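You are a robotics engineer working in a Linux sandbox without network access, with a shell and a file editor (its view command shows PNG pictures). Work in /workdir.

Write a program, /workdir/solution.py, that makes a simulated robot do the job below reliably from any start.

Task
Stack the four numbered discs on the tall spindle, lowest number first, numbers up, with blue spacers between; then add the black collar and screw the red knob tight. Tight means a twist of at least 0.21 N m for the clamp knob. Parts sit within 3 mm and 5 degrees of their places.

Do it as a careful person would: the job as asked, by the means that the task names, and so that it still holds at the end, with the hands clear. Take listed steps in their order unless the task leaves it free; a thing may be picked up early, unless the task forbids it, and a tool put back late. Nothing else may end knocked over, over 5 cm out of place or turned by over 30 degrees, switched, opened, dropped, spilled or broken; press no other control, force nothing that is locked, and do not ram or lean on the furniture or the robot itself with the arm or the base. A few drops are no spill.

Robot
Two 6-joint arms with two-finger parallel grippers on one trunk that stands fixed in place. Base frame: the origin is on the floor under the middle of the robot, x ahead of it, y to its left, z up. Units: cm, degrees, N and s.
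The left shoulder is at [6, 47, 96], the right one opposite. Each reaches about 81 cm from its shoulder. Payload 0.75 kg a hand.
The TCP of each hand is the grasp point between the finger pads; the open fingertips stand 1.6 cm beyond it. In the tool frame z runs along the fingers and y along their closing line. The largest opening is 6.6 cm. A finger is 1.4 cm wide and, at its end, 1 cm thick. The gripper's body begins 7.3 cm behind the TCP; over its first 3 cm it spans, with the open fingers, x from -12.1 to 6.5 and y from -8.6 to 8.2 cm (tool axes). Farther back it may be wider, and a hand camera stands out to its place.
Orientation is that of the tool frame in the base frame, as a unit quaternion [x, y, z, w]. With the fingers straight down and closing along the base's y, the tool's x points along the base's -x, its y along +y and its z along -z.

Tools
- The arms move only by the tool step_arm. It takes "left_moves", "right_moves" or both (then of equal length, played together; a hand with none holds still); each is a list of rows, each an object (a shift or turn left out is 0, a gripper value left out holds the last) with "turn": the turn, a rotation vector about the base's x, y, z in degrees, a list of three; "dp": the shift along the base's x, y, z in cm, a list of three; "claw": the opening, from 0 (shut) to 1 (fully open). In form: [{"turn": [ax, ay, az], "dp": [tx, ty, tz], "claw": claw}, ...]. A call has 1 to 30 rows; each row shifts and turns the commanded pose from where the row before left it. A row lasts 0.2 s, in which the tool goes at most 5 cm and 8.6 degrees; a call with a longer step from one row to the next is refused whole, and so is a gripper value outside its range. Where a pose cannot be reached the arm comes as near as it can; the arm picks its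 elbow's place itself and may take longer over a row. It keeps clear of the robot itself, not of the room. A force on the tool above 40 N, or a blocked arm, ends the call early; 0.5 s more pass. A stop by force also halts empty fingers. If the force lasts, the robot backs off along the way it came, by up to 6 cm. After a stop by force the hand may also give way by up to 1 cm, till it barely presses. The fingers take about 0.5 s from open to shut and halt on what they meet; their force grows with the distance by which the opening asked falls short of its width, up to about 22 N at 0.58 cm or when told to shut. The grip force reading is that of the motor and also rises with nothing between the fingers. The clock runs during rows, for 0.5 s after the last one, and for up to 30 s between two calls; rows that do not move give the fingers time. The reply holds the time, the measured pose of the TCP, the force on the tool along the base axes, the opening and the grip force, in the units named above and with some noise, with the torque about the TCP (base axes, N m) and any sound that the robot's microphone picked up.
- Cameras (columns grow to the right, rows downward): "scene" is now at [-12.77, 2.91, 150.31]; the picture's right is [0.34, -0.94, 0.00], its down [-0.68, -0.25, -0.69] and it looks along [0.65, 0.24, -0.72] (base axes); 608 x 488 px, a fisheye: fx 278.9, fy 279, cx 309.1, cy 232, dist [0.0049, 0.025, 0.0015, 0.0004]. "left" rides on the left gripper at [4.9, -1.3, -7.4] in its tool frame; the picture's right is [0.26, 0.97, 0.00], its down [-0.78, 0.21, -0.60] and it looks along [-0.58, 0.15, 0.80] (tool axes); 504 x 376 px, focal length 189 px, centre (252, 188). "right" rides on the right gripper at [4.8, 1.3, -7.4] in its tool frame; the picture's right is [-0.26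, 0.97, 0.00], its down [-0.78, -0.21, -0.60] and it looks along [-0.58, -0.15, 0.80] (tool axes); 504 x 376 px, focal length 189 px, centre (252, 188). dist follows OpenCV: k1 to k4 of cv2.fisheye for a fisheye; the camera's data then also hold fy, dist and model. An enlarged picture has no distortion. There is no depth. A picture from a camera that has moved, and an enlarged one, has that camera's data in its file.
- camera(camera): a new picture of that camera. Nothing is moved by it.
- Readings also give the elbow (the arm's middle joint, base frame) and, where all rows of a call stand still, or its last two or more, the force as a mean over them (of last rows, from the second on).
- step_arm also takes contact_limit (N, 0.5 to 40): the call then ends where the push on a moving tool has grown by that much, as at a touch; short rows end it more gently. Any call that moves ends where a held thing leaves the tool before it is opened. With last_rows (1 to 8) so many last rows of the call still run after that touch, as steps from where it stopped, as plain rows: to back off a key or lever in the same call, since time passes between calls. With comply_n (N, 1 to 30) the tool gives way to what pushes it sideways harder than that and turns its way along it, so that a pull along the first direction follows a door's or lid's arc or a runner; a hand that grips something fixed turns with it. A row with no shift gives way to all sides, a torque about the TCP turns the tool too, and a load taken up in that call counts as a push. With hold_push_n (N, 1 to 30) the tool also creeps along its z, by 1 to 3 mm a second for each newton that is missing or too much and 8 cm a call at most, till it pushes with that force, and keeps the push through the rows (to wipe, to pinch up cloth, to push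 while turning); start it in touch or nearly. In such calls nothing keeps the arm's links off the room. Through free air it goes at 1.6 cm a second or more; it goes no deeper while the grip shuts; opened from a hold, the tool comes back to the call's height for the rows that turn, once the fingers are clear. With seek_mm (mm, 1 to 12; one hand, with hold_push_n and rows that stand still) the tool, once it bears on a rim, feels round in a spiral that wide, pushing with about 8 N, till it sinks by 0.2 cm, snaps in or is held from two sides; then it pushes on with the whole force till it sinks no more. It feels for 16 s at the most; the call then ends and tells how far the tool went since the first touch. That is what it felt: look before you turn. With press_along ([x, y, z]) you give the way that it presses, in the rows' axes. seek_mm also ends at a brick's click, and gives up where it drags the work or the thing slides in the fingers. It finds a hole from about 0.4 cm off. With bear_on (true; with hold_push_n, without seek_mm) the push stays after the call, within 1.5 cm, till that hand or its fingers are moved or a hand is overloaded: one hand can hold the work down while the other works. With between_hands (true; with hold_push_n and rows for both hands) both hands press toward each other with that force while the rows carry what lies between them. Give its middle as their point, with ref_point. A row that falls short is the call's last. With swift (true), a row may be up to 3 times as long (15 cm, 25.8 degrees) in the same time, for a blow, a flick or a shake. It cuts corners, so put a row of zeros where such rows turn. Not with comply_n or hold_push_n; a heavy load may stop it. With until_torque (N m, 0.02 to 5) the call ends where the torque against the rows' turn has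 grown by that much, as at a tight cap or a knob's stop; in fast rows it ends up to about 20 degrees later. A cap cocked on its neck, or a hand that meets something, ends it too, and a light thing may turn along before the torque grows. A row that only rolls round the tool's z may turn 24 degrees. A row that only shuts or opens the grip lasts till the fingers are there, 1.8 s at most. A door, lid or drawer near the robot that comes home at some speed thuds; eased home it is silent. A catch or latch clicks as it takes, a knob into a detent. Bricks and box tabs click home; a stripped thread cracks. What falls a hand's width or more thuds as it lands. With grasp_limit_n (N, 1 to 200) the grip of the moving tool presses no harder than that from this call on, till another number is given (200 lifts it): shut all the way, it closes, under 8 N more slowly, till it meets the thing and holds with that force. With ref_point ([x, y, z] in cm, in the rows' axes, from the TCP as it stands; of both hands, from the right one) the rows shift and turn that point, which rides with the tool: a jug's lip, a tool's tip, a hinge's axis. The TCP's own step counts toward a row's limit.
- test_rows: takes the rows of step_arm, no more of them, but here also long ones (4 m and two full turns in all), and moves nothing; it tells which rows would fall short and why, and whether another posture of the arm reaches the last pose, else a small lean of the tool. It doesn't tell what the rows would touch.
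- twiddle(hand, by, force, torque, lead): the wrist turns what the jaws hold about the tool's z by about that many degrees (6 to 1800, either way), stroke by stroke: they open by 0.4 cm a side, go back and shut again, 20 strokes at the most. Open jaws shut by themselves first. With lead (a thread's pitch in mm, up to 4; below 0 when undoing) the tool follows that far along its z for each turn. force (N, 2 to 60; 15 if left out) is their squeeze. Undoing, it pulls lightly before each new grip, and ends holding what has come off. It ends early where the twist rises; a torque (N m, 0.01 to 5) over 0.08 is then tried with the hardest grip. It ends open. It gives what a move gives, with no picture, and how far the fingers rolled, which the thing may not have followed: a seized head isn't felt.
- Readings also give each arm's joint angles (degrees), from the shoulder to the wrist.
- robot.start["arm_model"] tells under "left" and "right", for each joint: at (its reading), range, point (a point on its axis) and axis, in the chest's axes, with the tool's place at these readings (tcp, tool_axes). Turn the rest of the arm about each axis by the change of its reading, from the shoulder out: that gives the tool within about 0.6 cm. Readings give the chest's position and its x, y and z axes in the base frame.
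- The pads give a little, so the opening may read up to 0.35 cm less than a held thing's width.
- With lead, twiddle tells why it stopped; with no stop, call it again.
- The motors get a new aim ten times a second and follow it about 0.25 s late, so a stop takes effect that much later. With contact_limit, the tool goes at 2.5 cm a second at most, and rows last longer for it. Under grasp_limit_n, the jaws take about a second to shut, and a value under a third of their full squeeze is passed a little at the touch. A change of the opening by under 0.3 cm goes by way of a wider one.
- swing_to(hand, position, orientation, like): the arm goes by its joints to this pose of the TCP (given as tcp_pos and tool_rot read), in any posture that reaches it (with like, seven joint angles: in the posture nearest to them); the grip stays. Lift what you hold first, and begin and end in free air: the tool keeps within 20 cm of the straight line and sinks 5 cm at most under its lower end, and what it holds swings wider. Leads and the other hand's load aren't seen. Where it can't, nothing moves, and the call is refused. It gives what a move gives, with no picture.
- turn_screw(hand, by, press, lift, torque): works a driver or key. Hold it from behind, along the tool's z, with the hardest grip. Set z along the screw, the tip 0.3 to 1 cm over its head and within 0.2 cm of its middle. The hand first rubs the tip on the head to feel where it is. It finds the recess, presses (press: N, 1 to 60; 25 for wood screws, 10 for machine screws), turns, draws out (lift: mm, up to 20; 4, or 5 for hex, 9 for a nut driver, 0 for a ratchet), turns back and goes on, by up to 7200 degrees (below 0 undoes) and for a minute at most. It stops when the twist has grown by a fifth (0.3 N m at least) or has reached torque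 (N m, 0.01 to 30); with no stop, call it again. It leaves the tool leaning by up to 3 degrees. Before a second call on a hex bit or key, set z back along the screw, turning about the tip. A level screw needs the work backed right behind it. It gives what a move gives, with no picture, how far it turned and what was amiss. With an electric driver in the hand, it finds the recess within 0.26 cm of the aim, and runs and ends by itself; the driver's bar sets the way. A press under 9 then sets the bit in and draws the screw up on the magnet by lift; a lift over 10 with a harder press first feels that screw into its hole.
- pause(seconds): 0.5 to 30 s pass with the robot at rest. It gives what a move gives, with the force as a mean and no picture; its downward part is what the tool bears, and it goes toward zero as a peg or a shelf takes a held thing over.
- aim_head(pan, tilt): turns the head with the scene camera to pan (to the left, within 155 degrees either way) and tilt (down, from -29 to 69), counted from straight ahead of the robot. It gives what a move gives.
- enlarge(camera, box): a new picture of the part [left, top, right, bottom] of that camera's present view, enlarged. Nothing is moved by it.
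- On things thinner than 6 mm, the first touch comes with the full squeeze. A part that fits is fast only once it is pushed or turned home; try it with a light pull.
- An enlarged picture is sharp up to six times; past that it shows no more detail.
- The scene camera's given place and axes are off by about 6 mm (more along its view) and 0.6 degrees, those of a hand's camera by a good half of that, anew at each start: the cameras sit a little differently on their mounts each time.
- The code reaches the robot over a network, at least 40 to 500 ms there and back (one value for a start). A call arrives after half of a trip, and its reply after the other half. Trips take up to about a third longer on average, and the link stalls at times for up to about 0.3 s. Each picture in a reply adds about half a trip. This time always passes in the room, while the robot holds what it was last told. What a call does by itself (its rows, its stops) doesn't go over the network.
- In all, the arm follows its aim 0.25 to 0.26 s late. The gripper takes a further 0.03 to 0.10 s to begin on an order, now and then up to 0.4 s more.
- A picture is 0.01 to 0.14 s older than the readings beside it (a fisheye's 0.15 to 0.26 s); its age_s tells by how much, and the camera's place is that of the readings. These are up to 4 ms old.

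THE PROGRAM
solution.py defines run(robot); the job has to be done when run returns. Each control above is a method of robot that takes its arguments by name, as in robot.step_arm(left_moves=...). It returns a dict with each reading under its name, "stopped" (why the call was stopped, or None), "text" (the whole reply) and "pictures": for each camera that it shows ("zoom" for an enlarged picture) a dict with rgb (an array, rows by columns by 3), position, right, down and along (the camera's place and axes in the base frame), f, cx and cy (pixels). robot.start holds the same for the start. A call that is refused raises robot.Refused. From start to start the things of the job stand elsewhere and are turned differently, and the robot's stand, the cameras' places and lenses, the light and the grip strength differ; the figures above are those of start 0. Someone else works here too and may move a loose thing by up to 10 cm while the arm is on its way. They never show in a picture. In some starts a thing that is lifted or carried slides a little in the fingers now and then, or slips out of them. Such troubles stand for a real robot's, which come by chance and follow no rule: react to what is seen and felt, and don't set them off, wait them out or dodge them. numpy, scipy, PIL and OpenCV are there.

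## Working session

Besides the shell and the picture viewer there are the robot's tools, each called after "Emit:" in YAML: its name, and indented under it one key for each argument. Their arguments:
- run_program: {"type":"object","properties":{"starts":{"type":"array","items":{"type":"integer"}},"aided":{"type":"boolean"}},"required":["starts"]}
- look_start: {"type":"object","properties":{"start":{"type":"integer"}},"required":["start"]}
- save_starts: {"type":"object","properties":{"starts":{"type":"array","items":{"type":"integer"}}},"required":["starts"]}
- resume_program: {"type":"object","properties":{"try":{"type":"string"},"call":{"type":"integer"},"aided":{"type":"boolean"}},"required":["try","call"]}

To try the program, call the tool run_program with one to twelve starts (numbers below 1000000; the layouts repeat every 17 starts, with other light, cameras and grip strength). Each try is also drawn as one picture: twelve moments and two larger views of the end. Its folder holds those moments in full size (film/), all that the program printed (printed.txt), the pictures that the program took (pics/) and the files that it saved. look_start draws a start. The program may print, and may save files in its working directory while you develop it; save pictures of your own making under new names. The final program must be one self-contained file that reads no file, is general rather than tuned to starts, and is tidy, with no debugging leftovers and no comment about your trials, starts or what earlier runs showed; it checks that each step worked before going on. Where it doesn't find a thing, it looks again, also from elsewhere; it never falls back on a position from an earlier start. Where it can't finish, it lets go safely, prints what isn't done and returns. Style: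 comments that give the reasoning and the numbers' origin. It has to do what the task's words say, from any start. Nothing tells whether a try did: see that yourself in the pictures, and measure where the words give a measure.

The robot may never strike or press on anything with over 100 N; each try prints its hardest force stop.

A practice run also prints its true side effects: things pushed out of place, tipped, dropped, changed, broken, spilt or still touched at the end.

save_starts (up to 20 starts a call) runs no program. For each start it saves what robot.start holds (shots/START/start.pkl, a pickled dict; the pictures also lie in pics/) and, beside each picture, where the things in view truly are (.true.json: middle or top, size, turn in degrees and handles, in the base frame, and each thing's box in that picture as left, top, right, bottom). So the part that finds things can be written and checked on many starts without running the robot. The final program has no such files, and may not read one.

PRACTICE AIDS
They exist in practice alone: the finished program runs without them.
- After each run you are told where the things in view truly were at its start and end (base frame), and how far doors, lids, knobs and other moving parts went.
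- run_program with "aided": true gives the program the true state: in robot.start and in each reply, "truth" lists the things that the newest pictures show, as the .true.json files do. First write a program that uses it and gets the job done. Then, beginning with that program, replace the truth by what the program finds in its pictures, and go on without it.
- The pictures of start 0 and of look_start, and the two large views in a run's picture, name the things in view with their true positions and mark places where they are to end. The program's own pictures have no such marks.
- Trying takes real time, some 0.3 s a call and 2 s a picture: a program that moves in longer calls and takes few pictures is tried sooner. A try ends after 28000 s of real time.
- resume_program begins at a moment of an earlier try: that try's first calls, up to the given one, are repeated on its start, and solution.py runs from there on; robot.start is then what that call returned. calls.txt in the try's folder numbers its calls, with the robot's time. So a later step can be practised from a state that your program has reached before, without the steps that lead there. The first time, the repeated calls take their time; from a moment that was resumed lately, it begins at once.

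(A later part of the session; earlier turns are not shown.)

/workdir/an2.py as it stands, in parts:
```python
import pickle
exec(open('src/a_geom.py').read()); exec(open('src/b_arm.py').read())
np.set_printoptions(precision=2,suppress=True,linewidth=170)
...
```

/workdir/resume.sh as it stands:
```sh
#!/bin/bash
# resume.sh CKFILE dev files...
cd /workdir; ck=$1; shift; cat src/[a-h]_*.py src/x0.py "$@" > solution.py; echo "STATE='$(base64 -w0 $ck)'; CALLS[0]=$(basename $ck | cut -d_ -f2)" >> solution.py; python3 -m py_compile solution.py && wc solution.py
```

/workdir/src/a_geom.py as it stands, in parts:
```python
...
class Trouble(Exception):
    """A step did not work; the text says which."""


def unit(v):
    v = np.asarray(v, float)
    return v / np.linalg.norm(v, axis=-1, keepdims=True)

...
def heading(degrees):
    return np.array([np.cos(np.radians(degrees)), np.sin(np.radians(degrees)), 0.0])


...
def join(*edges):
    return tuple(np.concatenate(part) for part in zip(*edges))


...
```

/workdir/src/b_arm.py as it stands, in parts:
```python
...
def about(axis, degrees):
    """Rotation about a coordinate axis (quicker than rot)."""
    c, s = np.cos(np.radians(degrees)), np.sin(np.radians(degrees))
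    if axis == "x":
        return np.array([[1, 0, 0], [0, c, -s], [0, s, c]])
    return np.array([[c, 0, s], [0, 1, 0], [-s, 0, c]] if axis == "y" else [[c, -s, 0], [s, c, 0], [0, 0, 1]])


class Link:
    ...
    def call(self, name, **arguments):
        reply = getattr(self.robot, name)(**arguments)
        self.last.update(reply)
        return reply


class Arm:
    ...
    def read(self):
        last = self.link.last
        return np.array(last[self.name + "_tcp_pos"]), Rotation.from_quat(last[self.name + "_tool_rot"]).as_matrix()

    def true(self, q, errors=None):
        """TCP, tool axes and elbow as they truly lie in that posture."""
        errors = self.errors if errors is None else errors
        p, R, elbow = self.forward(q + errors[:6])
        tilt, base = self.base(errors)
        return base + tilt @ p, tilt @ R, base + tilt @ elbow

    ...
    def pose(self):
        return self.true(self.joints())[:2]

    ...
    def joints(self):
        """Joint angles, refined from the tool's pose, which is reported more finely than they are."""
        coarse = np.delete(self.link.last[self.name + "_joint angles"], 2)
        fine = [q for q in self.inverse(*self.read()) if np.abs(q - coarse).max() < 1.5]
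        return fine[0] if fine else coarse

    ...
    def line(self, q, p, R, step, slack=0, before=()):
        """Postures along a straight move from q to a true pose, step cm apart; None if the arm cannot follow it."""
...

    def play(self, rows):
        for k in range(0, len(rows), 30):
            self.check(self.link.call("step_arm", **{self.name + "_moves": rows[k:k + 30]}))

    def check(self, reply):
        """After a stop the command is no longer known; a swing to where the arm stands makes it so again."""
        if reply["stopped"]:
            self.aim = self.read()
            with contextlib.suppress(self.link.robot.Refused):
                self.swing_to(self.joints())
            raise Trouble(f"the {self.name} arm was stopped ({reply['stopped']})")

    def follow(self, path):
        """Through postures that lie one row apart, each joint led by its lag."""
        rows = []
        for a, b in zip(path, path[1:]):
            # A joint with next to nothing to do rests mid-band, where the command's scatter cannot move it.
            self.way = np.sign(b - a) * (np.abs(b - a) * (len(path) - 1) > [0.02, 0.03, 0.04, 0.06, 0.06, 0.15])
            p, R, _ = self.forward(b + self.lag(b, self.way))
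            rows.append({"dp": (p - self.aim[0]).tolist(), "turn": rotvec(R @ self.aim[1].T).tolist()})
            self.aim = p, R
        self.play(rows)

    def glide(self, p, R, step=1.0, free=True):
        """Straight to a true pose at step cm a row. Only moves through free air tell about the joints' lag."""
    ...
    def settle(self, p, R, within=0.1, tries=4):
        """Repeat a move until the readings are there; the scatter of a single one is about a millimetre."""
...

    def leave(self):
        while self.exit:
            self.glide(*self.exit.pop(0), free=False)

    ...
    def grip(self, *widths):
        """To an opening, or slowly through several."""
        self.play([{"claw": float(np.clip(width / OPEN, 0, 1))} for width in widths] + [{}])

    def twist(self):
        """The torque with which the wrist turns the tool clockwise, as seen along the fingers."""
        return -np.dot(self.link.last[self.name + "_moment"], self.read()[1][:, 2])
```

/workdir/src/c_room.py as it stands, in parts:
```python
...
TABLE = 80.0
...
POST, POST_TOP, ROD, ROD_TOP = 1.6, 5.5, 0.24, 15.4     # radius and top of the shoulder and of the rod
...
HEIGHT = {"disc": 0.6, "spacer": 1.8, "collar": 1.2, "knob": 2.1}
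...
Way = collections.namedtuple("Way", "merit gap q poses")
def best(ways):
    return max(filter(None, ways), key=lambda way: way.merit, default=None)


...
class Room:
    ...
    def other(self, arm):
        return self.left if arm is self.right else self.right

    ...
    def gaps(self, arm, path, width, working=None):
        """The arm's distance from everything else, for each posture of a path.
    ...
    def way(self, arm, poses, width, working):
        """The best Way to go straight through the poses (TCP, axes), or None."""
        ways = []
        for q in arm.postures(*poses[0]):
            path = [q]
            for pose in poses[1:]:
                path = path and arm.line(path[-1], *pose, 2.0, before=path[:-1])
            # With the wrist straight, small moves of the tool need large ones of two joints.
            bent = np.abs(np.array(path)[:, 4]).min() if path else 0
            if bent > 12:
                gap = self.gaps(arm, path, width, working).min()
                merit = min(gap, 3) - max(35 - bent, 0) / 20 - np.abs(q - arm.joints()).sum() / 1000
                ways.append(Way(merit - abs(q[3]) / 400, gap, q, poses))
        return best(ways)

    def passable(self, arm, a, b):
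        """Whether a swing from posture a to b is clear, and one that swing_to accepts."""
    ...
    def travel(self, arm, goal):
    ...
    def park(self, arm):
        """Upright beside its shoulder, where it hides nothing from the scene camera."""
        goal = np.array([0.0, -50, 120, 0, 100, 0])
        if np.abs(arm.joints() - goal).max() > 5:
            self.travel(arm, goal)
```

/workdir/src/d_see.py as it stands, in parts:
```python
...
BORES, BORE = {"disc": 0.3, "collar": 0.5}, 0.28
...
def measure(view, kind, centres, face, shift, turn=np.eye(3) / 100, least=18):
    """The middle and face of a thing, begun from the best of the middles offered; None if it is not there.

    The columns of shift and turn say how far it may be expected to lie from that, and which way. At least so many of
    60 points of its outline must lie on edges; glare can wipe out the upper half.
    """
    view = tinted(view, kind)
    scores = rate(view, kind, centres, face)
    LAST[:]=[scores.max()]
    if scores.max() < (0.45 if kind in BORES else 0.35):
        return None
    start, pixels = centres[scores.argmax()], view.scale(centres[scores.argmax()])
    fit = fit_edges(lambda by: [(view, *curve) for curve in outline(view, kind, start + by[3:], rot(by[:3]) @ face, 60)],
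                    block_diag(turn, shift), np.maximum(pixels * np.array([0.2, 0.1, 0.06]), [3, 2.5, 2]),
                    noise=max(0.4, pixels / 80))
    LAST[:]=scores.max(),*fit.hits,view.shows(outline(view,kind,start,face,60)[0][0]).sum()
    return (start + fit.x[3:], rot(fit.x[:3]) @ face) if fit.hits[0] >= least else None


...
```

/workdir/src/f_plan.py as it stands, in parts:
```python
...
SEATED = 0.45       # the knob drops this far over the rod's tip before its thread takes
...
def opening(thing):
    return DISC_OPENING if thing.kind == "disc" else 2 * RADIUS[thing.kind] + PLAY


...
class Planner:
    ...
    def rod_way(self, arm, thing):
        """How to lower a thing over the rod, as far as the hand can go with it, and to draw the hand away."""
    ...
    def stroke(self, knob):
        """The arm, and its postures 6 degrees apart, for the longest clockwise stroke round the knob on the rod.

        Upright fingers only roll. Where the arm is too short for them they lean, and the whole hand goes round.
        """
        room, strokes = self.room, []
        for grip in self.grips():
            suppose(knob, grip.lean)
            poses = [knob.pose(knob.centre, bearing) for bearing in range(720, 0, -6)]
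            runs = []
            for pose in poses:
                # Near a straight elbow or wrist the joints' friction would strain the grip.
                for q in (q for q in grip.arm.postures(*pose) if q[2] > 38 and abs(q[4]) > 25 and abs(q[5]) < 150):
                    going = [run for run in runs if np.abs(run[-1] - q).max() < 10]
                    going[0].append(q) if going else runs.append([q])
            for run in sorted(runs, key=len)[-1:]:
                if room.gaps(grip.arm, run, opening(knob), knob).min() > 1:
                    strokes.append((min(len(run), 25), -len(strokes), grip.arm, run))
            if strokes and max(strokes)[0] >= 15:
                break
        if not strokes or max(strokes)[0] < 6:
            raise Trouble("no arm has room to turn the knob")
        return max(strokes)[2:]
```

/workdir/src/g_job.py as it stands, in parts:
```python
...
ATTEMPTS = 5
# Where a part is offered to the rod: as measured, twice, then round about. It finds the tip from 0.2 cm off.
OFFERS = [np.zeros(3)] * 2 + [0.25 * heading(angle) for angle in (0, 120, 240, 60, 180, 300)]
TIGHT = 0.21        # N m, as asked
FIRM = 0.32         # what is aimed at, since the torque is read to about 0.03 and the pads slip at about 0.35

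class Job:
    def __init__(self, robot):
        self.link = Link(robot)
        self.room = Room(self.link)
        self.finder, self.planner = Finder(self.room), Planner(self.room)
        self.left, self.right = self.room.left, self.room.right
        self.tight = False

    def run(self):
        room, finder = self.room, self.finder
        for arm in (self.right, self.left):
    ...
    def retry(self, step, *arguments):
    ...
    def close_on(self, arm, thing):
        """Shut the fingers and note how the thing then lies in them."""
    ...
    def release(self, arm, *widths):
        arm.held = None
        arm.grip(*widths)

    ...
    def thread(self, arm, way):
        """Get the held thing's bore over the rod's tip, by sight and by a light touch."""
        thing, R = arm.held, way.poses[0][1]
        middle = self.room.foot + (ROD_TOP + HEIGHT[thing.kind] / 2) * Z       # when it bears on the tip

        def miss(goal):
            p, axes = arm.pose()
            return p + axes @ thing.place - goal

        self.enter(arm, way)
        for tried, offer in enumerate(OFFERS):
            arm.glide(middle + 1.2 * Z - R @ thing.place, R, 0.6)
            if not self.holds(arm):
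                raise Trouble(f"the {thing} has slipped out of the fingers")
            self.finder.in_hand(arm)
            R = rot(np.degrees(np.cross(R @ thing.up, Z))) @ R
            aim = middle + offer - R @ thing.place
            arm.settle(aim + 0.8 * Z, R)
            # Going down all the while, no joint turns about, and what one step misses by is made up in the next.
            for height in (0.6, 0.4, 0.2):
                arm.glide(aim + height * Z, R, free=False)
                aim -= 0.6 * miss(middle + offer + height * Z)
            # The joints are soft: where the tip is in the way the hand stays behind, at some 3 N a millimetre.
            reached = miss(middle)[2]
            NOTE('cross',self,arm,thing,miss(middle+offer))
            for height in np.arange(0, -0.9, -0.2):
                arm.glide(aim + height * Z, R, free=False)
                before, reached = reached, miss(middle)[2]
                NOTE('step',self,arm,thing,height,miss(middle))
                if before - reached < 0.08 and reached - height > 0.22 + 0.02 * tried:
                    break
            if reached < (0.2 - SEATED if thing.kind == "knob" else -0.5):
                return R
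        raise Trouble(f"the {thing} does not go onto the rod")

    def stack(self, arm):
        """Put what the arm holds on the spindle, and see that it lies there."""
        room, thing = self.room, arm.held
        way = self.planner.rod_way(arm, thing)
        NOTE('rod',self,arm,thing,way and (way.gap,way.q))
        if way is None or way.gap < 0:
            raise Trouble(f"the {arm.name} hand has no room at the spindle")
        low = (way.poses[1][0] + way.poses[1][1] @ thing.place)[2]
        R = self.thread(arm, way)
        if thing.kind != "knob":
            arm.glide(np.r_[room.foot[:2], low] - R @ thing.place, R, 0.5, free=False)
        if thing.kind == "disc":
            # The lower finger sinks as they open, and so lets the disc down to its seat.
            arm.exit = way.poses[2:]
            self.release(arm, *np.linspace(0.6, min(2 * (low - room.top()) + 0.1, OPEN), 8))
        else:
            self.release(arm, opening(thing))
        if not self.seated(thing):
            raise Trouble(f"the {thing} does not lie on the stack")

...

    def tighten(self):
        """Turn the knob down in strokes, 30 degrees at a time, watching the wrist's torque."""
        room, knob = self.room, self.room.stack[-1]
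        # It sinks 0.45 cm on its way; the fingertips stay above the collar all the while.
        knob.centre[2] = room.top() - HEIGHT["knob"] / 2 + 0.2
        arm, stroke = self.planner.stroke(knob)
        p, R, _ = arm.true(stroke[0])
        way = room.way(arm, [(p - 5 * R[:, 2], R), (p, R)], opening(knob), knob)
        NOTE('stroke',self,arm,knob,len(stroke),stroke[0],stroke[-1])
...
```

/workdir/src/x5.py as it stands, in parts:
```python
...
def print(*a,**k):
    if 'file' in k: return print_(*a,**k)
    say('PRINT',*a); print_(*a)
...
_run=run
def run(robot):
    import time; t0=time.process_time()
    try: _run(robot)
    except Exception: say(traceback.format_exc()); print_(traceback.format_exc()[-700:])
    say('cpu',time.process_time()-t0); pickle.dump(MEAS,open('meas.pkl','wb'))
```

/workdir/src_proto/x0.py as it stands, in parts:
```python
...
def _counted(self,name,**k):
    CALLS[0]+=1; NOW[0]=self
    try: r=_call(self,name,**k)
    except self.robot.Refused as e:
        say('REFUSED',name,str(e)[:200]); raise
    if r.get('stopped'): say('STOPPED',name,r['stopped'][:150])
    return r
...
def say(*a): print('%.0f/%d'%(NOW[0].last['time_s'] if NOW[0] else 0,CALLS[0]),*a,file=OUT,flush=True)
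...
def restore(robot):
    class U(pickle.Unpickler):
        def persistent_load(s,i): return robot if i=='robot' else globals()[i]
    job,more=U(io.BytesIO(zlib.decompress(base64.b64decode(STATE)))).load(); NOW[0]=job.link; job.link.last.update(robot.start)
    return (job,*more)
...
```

```bash
cd /workdir && python3 - <<'E'
s=open('src/a_geom.py').read()
s=s.replace('''    """A step did not work; the text says which."""
''','''    """A step did not work; the text says which."""


class Resisted(Trouble):
    """A turn was ended by the torque that it was told to stop at."""
''')
open('src/a_geom.py','w').write(s)
s=open('src/b_arm.py').read()
s=s.replace('''    def play(self, rows):
        for k in range(0, len(rows), 30):
            self.check(self.link.call("step_arm", **{self.name + "_moves": rows[k:k + 30]}))''','''    def play(self, rows, **limits):
        for k in range(0, len(rows), 30):
            self.check(self.link.call("step_arm", **{self.name + "_moves": rows[k:k + 30]}, **limits))''')
s=s.replace('''            raise Trouble(f"the {self.name} arm was stopped ({reply['stopped']})")''','''            kind = Resisted if "torque" in reply["stopped"] else Trouble
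            raise kind(f"the {self.name} arm {reply['stopped']}")''')
s=s.replace("def follow(self, path):","def follow(self, path, **limits):").replace("        self.play(rows)\n","        self.play(rows, **limits)\n")
s=s[:s.index("\n    def twist(self):")]
open('src/b_arm.py','w').write(s)
s=open('src/f_plan.py').read()
s=s.replace('''                if room.gaps(grip.arm, run, opening(knob), knob).min() > 1:''','''                run = run[max(len(run) - 31, 0) // 2:][:31]        # one call's worth, from the middle
                if room.gaps(grip.arm, run, opening(knob), knob).min() > 1:''')
open('src/f_plan.py','w').write(s)
s=open('src/g_job.py').read()
a=s.index('TIGHT = 0.21'); b=s.index('\n\nclass Job')
s=s[:a]+'''# The knob is turned till these torques (N m) stop the wrist: it has met the collar; it is tight (0.21 is asked, and a
# stop is good to 0.03); it has some to spare. The torque rises by 0.1 in 37 degrees, and the pads slip at about 0.35.
SNUG, TIGHT, FIRM = 0.15, 0.25, 0.3
'''+s[b:]
a=s.index('    def tighten(self):'); b=s.index('\n\ndef run(robot):')
s=s[:a]+'''    def twist(self, arm, stroke, torque):
        """Grip the knob, turn it along the stroke and let go. True if it resisted with that torque."""
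        knob, (p, R, _) = self.room.stack[-1], arm.true(stroke[0])
        arm.settle(p, R, 0.12)
        self.close_on(arm, knob)
        try:
            arm.follow(stroke, until_torque=torque)
            return False
        except Resisted:
            return True
        finally:
            arm.exit = [(arm.pose()[0] + 5 * Z, arm.pose()[1])]
            self.release(arm, opening(knob))

    def tighten(self):
        room, knob = self.room, self.room.stack[-1]
        if self.tight:
            return
        # It sinks 0.45 cm on its way; the fingertips stay above the collar all the while.
        knob.centre[2] = TABLE + ROD_TOP - SEATED + HEIGHT["knob"] / 2 - 0.3
        arm, stroke = self.planner.stroke(knob)
        p, R, _ = arm.true(stroke[0])
        above = p - 5 * R[:, 2], R
        NOTE('stroke',self,arm,knob,len(stroke),stroke[0],stroke[-1])
        room.park(room.other(arm))
        arm.grip(opening(knob))
        room.travel(arm, arm.line(stroke[0], *above, 2.0)[-1])
        arm.exit = [above]

        def stroke_to(torque, degrees):
            resisted = self.twist(arm, stroke[:degrees // 6 + 1], torque)
            NOTE('twist',self,arm,knob,torque,resisted,(arm.joints()-stroke[0])[5],self.link.last[arm.name+'_gripper_force'])
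            here = min(range(len(stroke)), key=lambda k: np.abs(stroke[k] - arm.joints()).max())
            arm.follow([arm.joints()] + stroke[here::-1])
            return resisted

        # The free thread takes 6.5 turns. The last strokes are short, as pads that slip for long climb the knurls.
        for _ in range(10 * 60 // (len(stroke) - 1)):
            if stroke_to(SNUG, 180) and stroke_to(TIGHT, 72):
                self.tight = True
                stroke_to(FIRM, 42)
                return room.park(arm)
        raise Trouble("the knob does not get tight")
'''+s[b:]
open('src/g_job.py','w').write(s)
E
cat > src/x6.py <<'E'
def yaw(job):
    r=job.link.call('camera',camera='scene'); t=[t for t in r.get('truth',[]) if 'knob' in t['name']]
    return t and (t[0]['yaw'],t[0]['foot_top_z'])
_N=NOTE
def NOTE(tag,job,arm,thing,*v): _N(tag,job,arm,thing,*v,*([yaw(job)] if tag=='twist' else []))
def run(robot):
  try:
    job,=restore(robot); job.retry(job.tighten)
  except Exception: say(traceback.format_exc())
E
./resume.sh runs/019_start53/ck_*_tighten.pkl src/x5.py src/x6.py; ls runs/019_start5[37]/*tighten.pkl
```

```text
  1610   9957 108277 solution.py
runs/019_start53/ck_428_tighten.pkl
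runs/019_start57/ck_510_tighten.pkl
```

Emit:
resume_program:
  try: "019_start53"
  call: 428
  aided: true

```text
start 53: the program ran to its end; ended at 810 s after 101 calls; force stops 0; side effects: none; picture: runs/021_start53/film.png
truly, at the start (base frame, cm): numbered disc middle [41.8, 3.3, 85.8], turned -90.0 degrees; spacer middle [28.7, -17.3, 80.9], turned 99.0 degrees; numbered disc middle [29.8, 16.8, 85.8], turned -90.0 degrees; spacer middle [28.5, -25.7, 80.9], turned -90.0 degrees; numbered disc middle [29.8, 3.3, 85.8], turned -90.0 degrees; spacer middle [28.5, -31.9, 80.9], turned -90.0 degrees; numbered disc middle [41.8, 16.8, 85.8], turned -90.0 degrees; clamp collar middle [36.7, 3.2, 80.6], turned 45.0 degrees; clamp knob middle [34.0, -34.4, 81.0], turned 152.0 degrees
truly, at the end (base frame, cm): numbered disc middle [32.9, -10.5, 85.8], turned -122.0 degrees; spacer middle [32.8, -10.5, 87.0], turned 99.0 degrees; numbered disc middle [32.8, -10.5, 88.2], turned -36.0 degrees; spacer middle [32.8, -10.5, 89.4], turned -76.0 degrees; numbered disc middle [32.7, -10.5, 90.6], turned -135.0 degrees; spacer middle [32.8, -10.5, 91.8], turned -75.0 degrees; numbered disc middle [32.8, -10.5, 93.0], turned -85.0 degrees; clamp collar middle [32.8, -10.5, 93.9], turned 29.0 degrees; clamp knob middle [32.8, -10.5, 95.5], turned 130.0 degrees
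truly, parts that move: enter key slides from 0 (shut) to 1 (open) mm: -0 at the start, -0 to -0 on the way, -0 at the end
```

```bash
cd /workdir && grep -v -e closed runs/021_start53/log.txt | cut -c1-200
```

```text
546/428 stroke right knob 31 [  55.77   20.38   80.74   -3.62   77.44 -100.94] [55.77 20.38 80.74 -3.62 77.44 79.06]
561/435 twist right knob 0.15 False 180.152 0.1 (3.0, [94.9, 97.0])
579/441 twist right knob 0.15 False 180.202 0.1 (-175.0, [94.9, 97.0])
598/447 twist right knob 0.15 False 180.221 0.0 (7.0, [94.8, 96.9])
619/454 twist right knob 0.15 False 180.009 0.1 (-171.0, [94.8, 96.9])
638/460 twist right knob 0.15 False 180.214 0.1 (9.0, [94.7, 96.8])
660/467 twist right knob 0.15 False 179.995 0.2 (-170.0, [94.7, 96.8])
678/473 twist right knob 0.15 False 180.125 0.0 (10.0, [94.7, 96.8])
696/479 twist right knob 0.15 False 179.924 0.0 (-169.0, [94.6, 96.7])
716/486 twist right knob 0.15 False 179.99 0.2 (11.0, [94.6, 96.7])
734/492 twist right knob 0.15 False 180.138 0.1 (-169.0, [94.6, 96.7])
752/499 twist right knob 0.15 False 180.081 0.0 (11.0, [94.5, 96.6])
773/505 twist right knob 0.15 False 179.963 0.1 (-168.0, [94.5, 96.6])
786/510 STOPPED step_arm stopped in row 7 (right hand): the torque grew by the amount asked; the commanded pose is now the measured one
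788/513 twist right knob 0.15 True 38.295 0.0 (154.0, [94.5, 96.6])
794/516 STOPPED step_arm stopped in row 4 (right hand): the torque grew by the amount asked; the commanded pose is now the measured one
796/519 twist right knob 0.25 True 18.432 0.0 (136.0, [94.5, 96.6])
802/523 STOPPED step_arm stopped in row 3 (right hand): the torque grew by the amount asked; the commanded pose is now the measured one
804/526 twist right knob 0.3 True 14.587 0.0 (130.0, [94.5, 96.6])
```

```bash
cd /workdir && cat > steps.py <<'E'
import sys,re
for f in sys.argv[1:]:
    out=''
    for l in open(f+'/log.txt'):
        w=l.replace('[',' ').replace(']',' ').split()
        if len(w)<3: continue
        if w[1]=='cross': out+=f'\n{w[0]} {w[3][:4]} miss({w[-3]},{w[-2]}):'
        if w[1]=='step': out+=f' {w[-4]}>({w[-3]},{w[-2]},{w[-1]})'
    print(f,out)
E
python3 steps.py runs/019_start53 runs/019_start57 | cut -c1-190; grep -c cross runs/019_start52/log.txt
```

```text
runs/019_start53 
119/69 disc miss(0.03,0.02): 0.0>(0.11,-0.03,-0.02) -0.2>(-0.06,0.,-0.22) -0.4>(0.05,0.02,-0.46) -0.6>(0.03,-0.,-0.6) -0.8>(-0.01,0.01,-0.79)
166/104 spac miss(0.02,-0.04): 0.0>(0.05,-0.02,0.09) -0.2>(-0.06,0.05,-0.23) -0.4>(-0.05,0.05,-0.23) -0.6>(0.,0.05,-0.25)
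176/116 spac miss(0.17,-0.03): 0.0>(0.06,-0.01,0.03) -0.2>(-0.01,0.07,-0.17) -0.4>(-0.,0.06,-0.19) -0.6>(0.01,0.05,-0.21)
185/126 spac miss(-0.06,-0.08): 0.0>(0.24,0.01,0.04) -0.2>(0.24,0.01,-0.04) -0.4>(0.23,0.01,-0.05)
195/137 spac miss(-0.02,-0.04): 0.0>(-0.14,0.18,-0.08) -0.2>(-0.09,0.19,-0.15) -0.4>(-0.06,0.18,-0.17) -0.6>(-0.05,0.18,-0.18)
205/149 spac miss(-0.06,-0.02): 0.0>(-0.07,-0.24,-0.06) -0.2>(-0.08,-0.22,-0.09) -0.4>(-0.07,-0.16,-0.15) -0.6>(-0.07,-0.14,-0.56) -0.8>(-0.04,-0.12,-0.74)
263/188 disc miss(-0.02,-0.01): 0.0>(0.01,-0.,-0.14) -0.2>(-0.03,-0.02,-0.2) -0.4>(-0.02,-0.02,-0.2) -0.6>(0.03,0.01,-0.51) -0.8>(0.04,0.03,-0.7)
306/220 spac miss(0.02,-0.13): 0.0>(0.05,0.04,0.22) -0.2>(-0.04,0.1,-0.15) -0.4>(-0.07,0.05,-0.25) -0.6>(-0.04,0.04,-0.24)
317/233 spac miss(-0.05,0.06): 0.0>(-0.11,-0.03,-0.11) -0.2>(-0.04,-0.03,-0.22) -0.4>(-0.01,-0.,-0.34) -0.6>(0.,-0.03,-0.54) -0.8>(0.01,0.01,-0.76)
361/266 disc miss(-0.01,0.01): 0.0>(-0.02,-0.04,0.17) -0.2>(0.02,-0.02,-0.09) -0.4>(0.01,-0.01,-0.27) -0.6>(0.02,0.,-0.54) -0.8>(0.05,-0.,-0.67)
407/305 spac miss(0.04,-0.05): 0.0>(-0.07,-0.,-0.08) -0.2>(-0.11,-0.03,-0.27) -0.4>(-0.06,0.01,-0.45) -0.6>(-0.05,0.01,-0.71) -0.8>(-0.06,0.02,-0.88)
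449/337 disc miss(0.01,0.04): 0.0>(-0.03,-0.04,-0.07) -0.2>(-0.02,-0.01,-0.25) -0.4>(-0.02,-0.04,-0.45) -0.6>(0.01,-0.03,-0.65) -0.8>(-0.01,-0.04,-0.83)
495/375 coll miss(0.04,-0.04): 0.0>(-0.1,0.07,0.04) -0.2>(-0.01,-0.03,-0.2) -0.4>(-0.02,-0.03,-0.25) -0.6>(-0.04,-0.07,-0.68) -0.8>(-0.03,-0.08,-0.7)
534/410 knob miss(-0.09,0.01): 0.0>(-0.04,-0.07,-0.06) -0.2>(0.04,0.01,-0.11) -0.4>(-0.01,-0.03,-0.18)
542/419 knob miss(-0.01,0.04): 0.0>(-0.03,-0.06,0.12) -0.2>(0.08,-0.07,-0.1) -0.4>(-0.05,-0.07,-0.42) -0.6>(-0.04,-0.06,-0.44) -0.8>(-0.03,-0.05,-0.45)
runs/019_start57 
149/74 disc miss(0.02,0.01): 0.0>(0.03,0.02,-0.06) -0.2>(0.03,0.02,-0.04) -0.4>(0.05,0.01,-0.07)
163/86 disc miss(-0.03,0.01): 0.0>(-0.03,0.02,-0.2) -0.2>(-0.01,0.01,-0.22) -0.4>(0.01,0.01,-0.46) -0.6>(0.05,0.06,-0.6) -0.8>(-0.03,0.01,-0.93)
219/119 spac miss(0.05,-0.02): 0.0>(0.,0.05,0.18) -0.2>(-0.01,0.04,0.22)
231/130 spac miss(0.02,-0.03): 0.0>(0.,-0.02,0.29)
241/138 spac miss(-0.05,-0.05): 0.0>(0.16,0.04,-0.01) -0.2>(0.3,0.01,-0.01) -0.4>(0.33,0.02,-0.04)
253/148 spac miss(0.,-0.03): 0.0>(-0.18,0.25,0.03) -0.2>(-0.07,0.19,-0.16) -0.4>(-0.06,0.17,-0.18) -0.6>(-0.05,0.16,-0.21)
266/159 spac miss(-0.05,-0.04): 0.0>(-0.24,-0.34,0.05) -0.2>(-0.21,-0.28,0.01) -0.4>(-0.14,-0.12,-0.12) -0.6>(-0.09,-0.07,-0.17)
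282/172 spac miss(-0.04,0.02): 0.0>(0.19,0.24,0.19) -0.2>(0.13,0.18,-0.12) -0.4>(0.12,0.18,-0.14) -0.6>(0.12,0.17,-0.17)
298/185 spac miss(-0.,0.01): 0.0>(-0.3,0.05,-0.) -0.2>(-0.23,-0.,-0.14) -0.4>(-0.22,-0.,-0.15) -0.6>(-0.22,-0.,-0.17)
312/197 spac miss(-0.03,-0.05): 0.0>(0.18,-0.2,0.14) -0.2>(0.08,-0.23,0.14) -0.4>(0.08,-0.25,-0.08) -0.6>(-0.05,-0.07,-0.37) -0.8>(-0.04,-0.09,-0.51)
385/238 disc miss(0.1,0.02): 0.0>(0.02,0.01,0.02) -0.2>(-0.05,0.01,-0.07) -0.4>(-0.08,0.03,-0.45) -0.6>(-0.11,0.02,-0.55) -0.8>(-0.11,0.01,-0.89)
439/272 spac miss(-0.01,-0.02): 0.0>(0.07,0.04,0.19) -0.2>(-0.06,0.,-0.43) -0.4>(-0.03,0.,-0.18) -0.6>(-0.04,-0.06,-0.47) -0.8>(-0.01,-0.02,-0.67)
490/302 disc miss(-0.02,0.01): 0.0>(0.03,0.01,0.22)
502/312 disc miss(0.07,0.05): 0.0>(0.09,0.05,0.12) -0.2>(0.06,0.03,-0.) -0.4>(-0.,0.05,-0.08)
516/324 disc miss(0.05,0.07): 0.0>(0.28,0.04,0.07) -0.2>(0.25,0.03,0.08)
529/335 disc miss(0.09,-0.11): 0.0>(-0.08,0.14,-0.1) -0.2>(-0.1,0.16,-0.29) -0.4>(-0.11,0.15,-0.62) -0.6>(-0.12,0.15,-0.69) -0.8>(-0.09,0.16,-0.93)
586/370 spac miss(-0.02,-0.02): 0.0>(-0.07,-0.04,0.05) -0.2>(-0.04,-0.04,-0.14) -0.4>(-0.09,0.01,-0.16)
599/380 spac miss(0.03,0.05): 0.0>(-0.05,-0.05,-0.18) -0.2>(-0.03,-0.,-0.3) -0.4>(-0.01,0.,-0.64) -0.6>(-0.01,-0.04,-0.78) -0.8>(-0.06,0.01,-1.11)
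664/418 disc miss(-0.02,-0.03): 0.0>(-0.01,0.01,-0.09) -0.2>(-0.06,0.04,-0.28) -0.4>(-0.06,0.,-0.53) -0.6>(-0.04,0.01,-0.63) -0.8>(-0.04,0.04,-0.84)
724/457 coll miss(-0.03,0.07): 0.0>(-0.03,0.01,0.11) -0.2>(0.01,0.02,0.01) -0.4>(-0.,-0.01,-0.14) -0.6>(-0.02,-0.01,-0.27) -0.8>(-0.01,-0.03,-0.63)
776/491 knob miss(-0.,0.05): 0.0>(-0.,0.05,0.05) -0.2>(-0.01,0.03,-0.04) -0.4>(-0.01,0.02,-0.1)
788/501 knob miss(0.15,-0.03): 0.0>(-0.01,-0.05,-0.15) -0.2>(-0.08,-0.03,-0.39) -0.4>(-0.09,-0.03,-0.39) -0.6>(-0.09,-0.02,-0.39) -0.8>(-0.07,-0.03,-0.43)
10
```

```bash
cd /workdir && python3 - <<'E'
s=open('src/b_arm.py').read()
s=s.replace('''    def leave(self):''','''    def stir(self, p, R, radius):
        """Once round a level circle about a true pose, and back to that."""
        path = [self.joints()]
        for offset in [radius * heading(angle) for angle in range(0, 361, 30)] + [0]:
            path = self.line(path[-1], p + offset, R, 1.0, slack=4, before=path[:-1]) or path
        self.follow(path)

    def leave(self):''')
open('src/b_arm.py','w').write(s)
s=open('src/g_job.py').read()
a=s.index("            # The joints are soft: where the tip"); b=s.index('        raise Trouble(f"the {thing} does not go onto the rod")')
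s=s[:a]+'''            # The joints are soft: where the rod is in the way the hand stays behind, at some 3 N a millimetre. The
            # bore is only 0.3 mm wider, and its countersink, 2.5 mm deep, does not centre it unless it is stirred.
            NOTE('cross',self,arm,thing,miss(middle+offer))
            height, stirs = 0.2, list(STIRS)
            while miss(middle)[2] > (0.13 - SEATED if thing.kind == "knob" else -0.5):
                if miss(middle)[2] - height < 0.3:
                    height -= 0.15
                    arm.glide(aim + height * Z, R, free=False)
                    NOTE('step',self,arm,thing,height,miss(middle))
                elif stirs:
                    arm.stir(aim + height * Z, R, stirs.pop(0))
                    NOTE('step',self,arm,thing,'stir',miss(middle))
                else:
                    break
            else:
                return R
'''+s[b:]
s=s.replace("for tried, offer in enumerate(OFFERS):","for offer in OFFERS:")
s=s.replace('''# Where a part is offered to the rod: as measured, twice, then round about. It finds the tip from 0.2 cm off.
OFFERS = [np.zeros(3)] * 2 + [0.25 * heading(angle) for angle in (0, 120, 240, 60, 180, 300)]''','''# Where a part is offered to the rod: as measured, twice, then round about; and the radii it is stirred with there.
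OFFERS = [np.zeros(3)] * 2 + [0.3 * heading(angle) for angle in (0, 120, 240)]
STIRS = 0.12, 0.2, 0.3, 0.4''')
s=s.replace('''            arm.glide(np.r_[room.foot[:2], low] - R @ thing.place, R, 0.5, free=False)''','''            arm.glide(np.r_[arm.pose()[0][:2], low - (R @ thing.place)[2]], R, 0.5, free=False)''')
open('src/g_job.py','w').write(s)
E
cat > src/x7.py <<'E'
_stack=Job.stack
def stack(self,arm):
    global OFFERS
    thing=arm.held; way=self.planner.rod_way(arm,thing)
    for r,a in [(0,0),(0,0),(0,0),(.15,0),(.15,90),(.15,180),(.15,270),(.3,45),(.3,135),(.3,225),(.3,315),(.45,0),(.45,120),(.45,240)]:
        OFFERS=[r*heading(a)]
        try: self.thread(arm,way); ok=1
        except Trouble as e: ok=str(e)
        say('RESULT',r,a,ok,thing.place,thing.up,self.link.last[arm.name+'_contact_force'])
        p,R=arm.pose(); arm.glide(p+2*Z,R,.5,free=False); arm.exit=[]
Job.stack=stack
def run(robot):
  try:
    job,=restore(robot); STEP(job)
  except Exception: say(traceback.format_exc())
E
echo 'STEP=lambda job:job.add_part("spacer")' > /tmp/s.py; ls runs/019_start57/ck*; ./resume.sh $(ls runs/019_start57/ck_9*add_partspacer.pkl) src/x5.py src/x7.py /tmp/s.py
```

```text
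runs/019_start57/ck_207_add_discdisc22.pkl
runs/019_start57/ck_249_add_partspacer.pkl
runs/019_start57/ck_282_add_discdisc23.pkl
runs/019_start57/ck_346_add_partspacer.pkl
runs/019_start57/ck_390_add_discdisc24.pkl
runs/019_start57/ck_429_add_partcollar.pkl
runs/019_start57/ck_467_add_partknob.pkl
runs/019_start57/ck_510_tighten.pkl
runs/019_start57/ck_51_add_discdisc21.pkl
runs/019_start57/ck_51_make_room.pkl
runs/019_start57/ck_97_add_partspacer.pkl
  1630  10028 108382 solution.py
```

Emit:
resume_program:
  try: "019_start57"
  call: 97
  aided: true

```text
start 57: the program ran to its end; ended at 564 s after 254 calls; force stops 0; side effects: stack spacer is still touched; picture: runs/022_start57/film.png
truly, at the start (base frame, cm): numbered disc middle [51.8, 3.3, 85.8], turned -90.0 degrees; spacer middle [38.5, -19.5, 80.9], turned -90.0 degrees; numbered disc middle [39.8, 16.8, 85.8], turned -90.0 degrees; spacer middle [38.5, -25.7, 80.9], turned -90.0 degrees; numbered disc middle [39.8, 3.3, 85.8], turned -90.0 degrees; spacer middle [37.4, -38.3, 80.9], turned -126.0 degrees; numbered disc middle [51.8, 16.8, 85.8], turned -90.0 degrees; clamp collar middle [45.0, 0.0, 80.6], turned 57.0 degrees; clamp knob middle [56.1, -37.6, 81.0], turned -119.0 degrees
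truly, at the end (base frame, cm): numbered disc middle [46.3, 0.1, 82.1], turned 61.0 degrees; spacer middle [42.8, -10.5, 97.8], turned -90.0 degrees; numbered disc middle [39.8, 16.8, 85.8], turned -90.0 degrees; spacer middle [38.5, -25.7, 80.9], turned -90.0 degrees; numbered disc middle [39.8, 3.3, 85.8], turned -90.0 degrees; spacer middle [37.4, -38.3, 80.9], turned -126.0 degrees; numbered disc middle [51.8, 16.8, 85.8], turned -90.0 degrees; clamp collar middle [46.0, 0.7, 80.6], turned 55.0 degrees; clamp knob middle [56.1, -37.6, 81.0], turned -119.0 degrees
truly, parts that move: red button slides from 0 (shut) to 4 (open) mm: -0 at the start, -0 to -0 on the way, -0 at the end
```

```bash
cd /workdir && cat > steps.py <<'E'
import sys,re
for f in sys.argv[1:]:
    out=''
    for l in open(f+'/log.txt'):
        w=l.replace('[',' ').replace(']',' ').split()
        if len(w)<3: continue
        if w[1]=='cross': out+=f'\n{w[0]} {w[3][:4]} ({w[-3]},{w[-2]}):'; last=''
        if w[1]=='step': out+=(f' STIR({w[-3]},{w[-2]})' if w[-4]=='stir' else ' ')+w[-1]; last=f' @({w[-3]},{w[-2]})'
        if w[1]=='RESULT': out+=last+' => '+' '.join(w[2:])
        if w[1] in('STOPPED','Traceback'): out+=l[:100]
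    print(f,out)
E
python3 steps.py runs/022_start57 | cut -c1-260
```

```text
runs/022_start57 
219/124 spac (-0.,-0.07): 0.12 -0.06 -0.27 -0.29 -0.59 @(-0.,0.06) => 0 0 1 -0.03 0.04 1.17 0.25 0. -0.97 2.7, 2.4, 4.9
235/137 spac (0.07,0.02): -0.06 -0.31 -0.31 -0.38 -0.48 -1.01 @(-0.05,0.03) => 0 0 1 -0.04 0.01 1.15 0.25 0. -0.97 -7.9, -6.3, -1.9
256/154 spac (-0.08,0.06): 0.06 -0.06 -0.24 -0.5 -0.59 @(0.02,0.03) => 0 0 1 -0.03 0.04 1.15 0.25 0. -0.97 2.0, 2.0, 5.2
274/168 spac (0.03,-0.11): 0.01 -0.12 -0.21 -0.24 -0.29 -0.3 STIR(0.,0.04)-0.65 @(0.,0.04) => 0.15 0 1 -0.05 0.05 1.14 0.25 0. -0.97 12.8, 10.4, 0.6
299/186 spac (0.04,-0.06): -0.03 -0.21 -0.36 -0.4 -0.41 -0.44 -0.45 STIR(-0.04,0.07)-0.94 @(-0.04,0.07) => 0.15 90 1 -0.06 0.01 1.28 0.25 0. -0.97 14.1, 11.0, 1.1
324/204 spac (0.04,-0.14): -0.07 -0.09 -0.19 -0.5 -0.62 @(-0.12,0.05) => 0.15 180 1 -0.04 0.06 1.18 0.26 0. -0.97 -12.5, -11.5, -3.6
341/218 spac (-0.11,-0.05): 0.05 -0.07 -0.22 -0.39 -0.59 @(-0.06,-0.06) => 0.15 270 1 -0.02 0.01 1.14 0.25 0. -0.97 -0.7, 1.8, 3.8
361/234 spac (-0.01,-0.07): 0.04 -0.11 -0.12 -0.12 -0.12 STIR(0.1,0.32)-0.08 STIR(0.11,0.28)-0.08 STIR(0.09,0.17)-0.14 STIR(0.3,0.35)-0.07 @(0.3,0.35) => 0.3 45 the spacer does not go onto the rod -0.05 0.03 1.15 0.25 0. -0.97 12.6, 10.0, 3.8
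393/251 spac (0.02,-0.06): 0.06 -0.14 -0.19 -0.26 -0.28 -0.32 STIR(-0.14,0.08)-0.33 STIR(-0.06,0.01)-0.73 @(-0.06,0.01) => 0.3 135 1 -0.11 -0.02 1.21 0.25 0. -0.97 9.2, 6.8, -0.2
418/267 spac (-0.04,0.01): -0.01 -0.11 -0.21 -0.29 -0.31 -0.32 STIR(-0.15,-0.06)-0.67 @(-0.15,-0.06) => 0.3 225 1 -0.03 0.04 1.16 0.26 0. -0.97 13.8, 11.5, -0.8
439/282 spac (0.03,-0.01): 0.16 -0.07 -0.18 -0.17 -0.2 STIR(0.3,-0.19)-0.14 STIR(0.24,-0.13)-0.14 STIR(0.06,0.01)-0.32 -0.37 STIR(0.,-0.01)-0.91 @(0.,-0.01) => 0.3 315 1 -0.04 0.04 1.22 0.25 0. -0.97 3.5, 4.4, -2.8
474/302 spac (0.04,-0.01): 0.02 -0.15 -0.13 -0.13 -0.13 STIR(0.44,0.08)-0.1 STIR(0.37,0.04)-0.1 STIR(0.18,0.02)-0.15 STIR(0.03,0.05)-0.79 @(0.03,0.05) => 0.45 0 1 -0.03 0.06 1.18 0.25 0. -0.97 9.2, 8.6, 3.4
509/322 spac (0.03,-0.01): 0.25 0.06 -0.19 -0.2 -0.19 STIR(-0.2,0.54)-0.16 STIR(-0.18,0.45)-0.16 STIR(-0.1,0.48)-0.16 STIR(-0.02,0.11)-0.47 -0.52 @(-0.04,0.11) => 0.45 120 1 -0.04 0.04 1.23 0.25 0. -0.97 4.1, 1.0, 5.3
543/341 spac (0.03,-0.04): 0.4 STIR(-0.28,-0.33)0.21 0.11 0.03 -0.12 -0.11 STIR(-0.11,-0.12)-0.23 STIR(-0.16,-0.08)-0.3 -0.64 @(-0.14,-0.06) => 0.45 240 1 -0.04 0.05 1.15 0.25 0. -0.97 8.7, 9.2, 6.8
```

View /workdir/runs/022_start57/film.png

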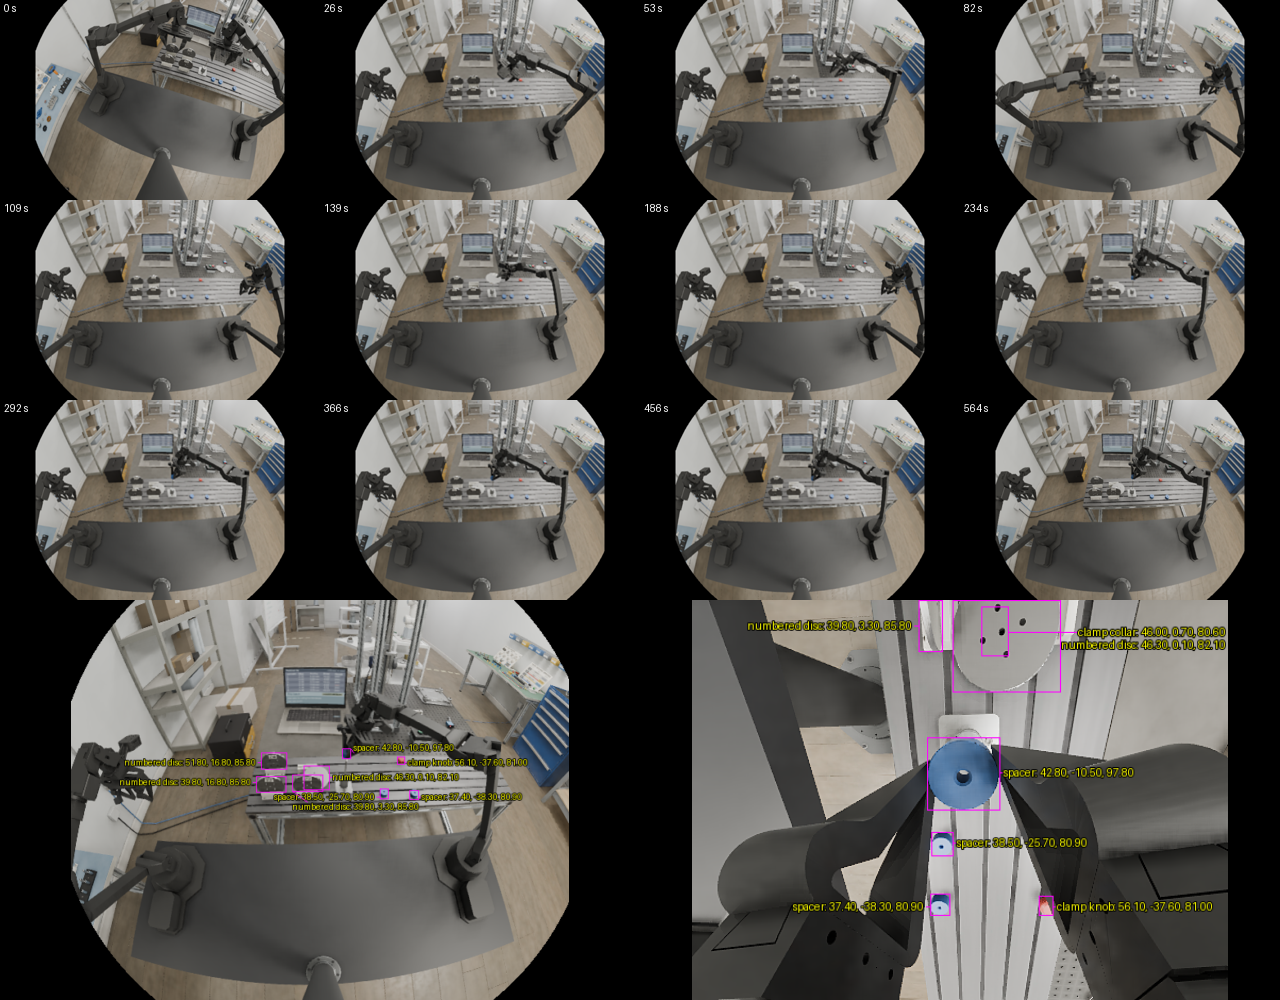

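```bash
cd /workdir && sed -n 55,100p runs/022_start57/calls.txt | cut -c1-150 | grep -n -i -e stop -e left | head; ls runs/022_start57 runs/022_start57/film; head -3 runs/022_start57/calls.txt | cut -c1-200; sed -n 55,66p runs/019_start57/calls.txt | cut -c1-150; grep -v step runs/019_start57/log.txt | sed -n 5,18p | cut -c1-200
```

```text
runs/022_start57:
calls.txt
film
film.png
log.txt
pics
printed.txt
solution.py

runs/022_start57/film:
00_0s.png
01_26s.png
02_53s.png
03_82s.png
04_109s.png
05_139s.png
06_188s.png
07_234s.png
08_292s.png
09_366s.png
10_456s.png
11_564s.png
1 2.3 s swing_to
2 4.7 s swing_to
3 6.6 s aim_head
55 118.2 s step_arm
56 121.5 s swing_to
57 124.2 s step_arm
58 125.3 s step_arm
59 126.6 s step_arm
60 127.7 s step_arm
61 129.2 s step_arm
62 130.7 s step_arm
63 133.3 s step_arm
64 136.4 s swing_to
65 138.1 s swing_to
66 139.7 s step_arm
106/54 survey spacer[ 38.23 -26.12] spacer[ 37.18 -38.69] knob[ 55.86 -38.06] spacer[ 38.26 -19.91] collar[44.68 -0.49]
106/54 plan right disc 21 (np.float64(4.028826909468177), array([ 38.94,  57.83,  21.43,  27.14,  75.72, -49.9 ]))
131/62 closed right disc 21 0.6 [-0.45 -0.    4.02]
133/63 rod right disc 21 (np.float64(2.163368479239935), array([ 18.3 ,  44.68,  74.18,  82.64, 100.59, -28.08]))
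140/67   measure disc [ 0.88 53.   20.   60.  ] [ 42.6  -10.92  96.56] vs guess [ 0.13  0.08 -0.01] err [-0.4  -0.42  0.06]
140/67 in_hand True [-0.6  -0.01  4.02] [ 0.  1. -0.] 0.6
149/74 cross right disc 21 [0.02 0.01 0.37]
154/79   measure disc [ 0.88 53.   20.   60.  ] [ 42.57 -10.99  96.13] vs guess [ 0.05 -0.01 -0.01] err [-0.33 -0.39  0.03]
154/79 in_hand True [-0.63 -0.01  3.99] [ 0.  1. -0.] 0.6
163/86 cross right disc 21 [-0.03  0.01  0.21]
183/97   measure disc [ 0.75 49.   16.   60.  ] [ 42.5  -10.96  85.84] vs guess [0.   0.04 0.06] err [-0.3  -0.36  0.04]
183/97 seated None disc 21 0.039
183/98   measure spacer [0.02] None vs guess None err None
183/98 seated None spacer None
```

```bash
cd /workdir && python3 - <<'E'
s=open('src/c_room.py').read()
a=s.index("            # With the wrist straight"); b=s.index("        return best(ways)\n\n    def passable")
s=s[:a]+'''            # With the wrist or the elbow straight, small moves of the tool need large ones of two joints.
            elbow, wrist = np.abs(path)[:, [2, 4]].min(0) if path else (0, 0)
            if wrist > 12:
                gap = self.gaps(arm, path, width, working).min()
                merit = min(gap, 3) - (max(35 - wrist, 0) + max(45 - elbow, 0)) / 20
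                ways.append(Way(merit - np.abs(q - arm.joints()).sum() / 1000 - abs(q[3]) / 400, gap, q, poses))
'''+s[b:]
open('src/c_room.py','w').write(s)
s=open('src/d_see.py').read()
s=s.replace("(0.45 if kind in BORES else 0.35)","(0.45 if kind in BORES else 0.4)")
open('src/d_see.py','w').write(s)
s=open('src/x0.py').read()
s=s.replace("say('STOPPED',name,r['stopped'][:150])","say('STOPPED',name,r['stopped'][:90],*[(r[a+'_moment'],r[a+'_contact_force']) for a in('left','right') if a+'_moves' in k])")
open('src/x0.py','w').write(s)
E
cat > summ.py <<'E'
import sys,re,glob,numpy as np
for d in sorted(glob.glob(f'runs/{sys.argv[1]}_*'),key=lambda s:int(s.split('start')[1])):
    L=open(d+'/log.txt').read().splitlines(); th=[]; ev=[]; tw=[]; bad=[]
    for l in L:
        w=l.replace('[',' ').replace(']',' ').split()
        if len(w)<2: continue
        if w[1]=='rod': th.append(w[3][0]+w[2][0].replace('r',''))
        if w[1]=='cross': th[-1]+='.'
        if w[1]=='step' and 'stir' in l: th[-1]+='~'
        if w[1]=='STOPPED' and 'torque' in l: tw.append(re.findall(r'\[([^\]]*)\]',l)[0].split(',')[2].strip())
        elif w[1] in('STOPPED','PRINT','REFUSED','shift','Traceback') and 'The discs are' not in l: ev.append(l[:170])
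        if w[1]=='in_hand' and w[2]=='False': ev.append(l[:60])
        if w[1]=='seated' and w[-1]!='None' and abs(float(w[-1]))>.15: ev.append(l)
    n=int(d.split('start')[1]); print(n,f'L{n%17}',' '.join(th),'| Mz',*tw,'|',L[-1][:22]); 
    for e in ev[:int(sys.argv[2]) if sys.argv[2:] else 6]: print('    ',e)
E
./build.sh src/x0.py src/x5.py
```

```text
1613 solution.py
```

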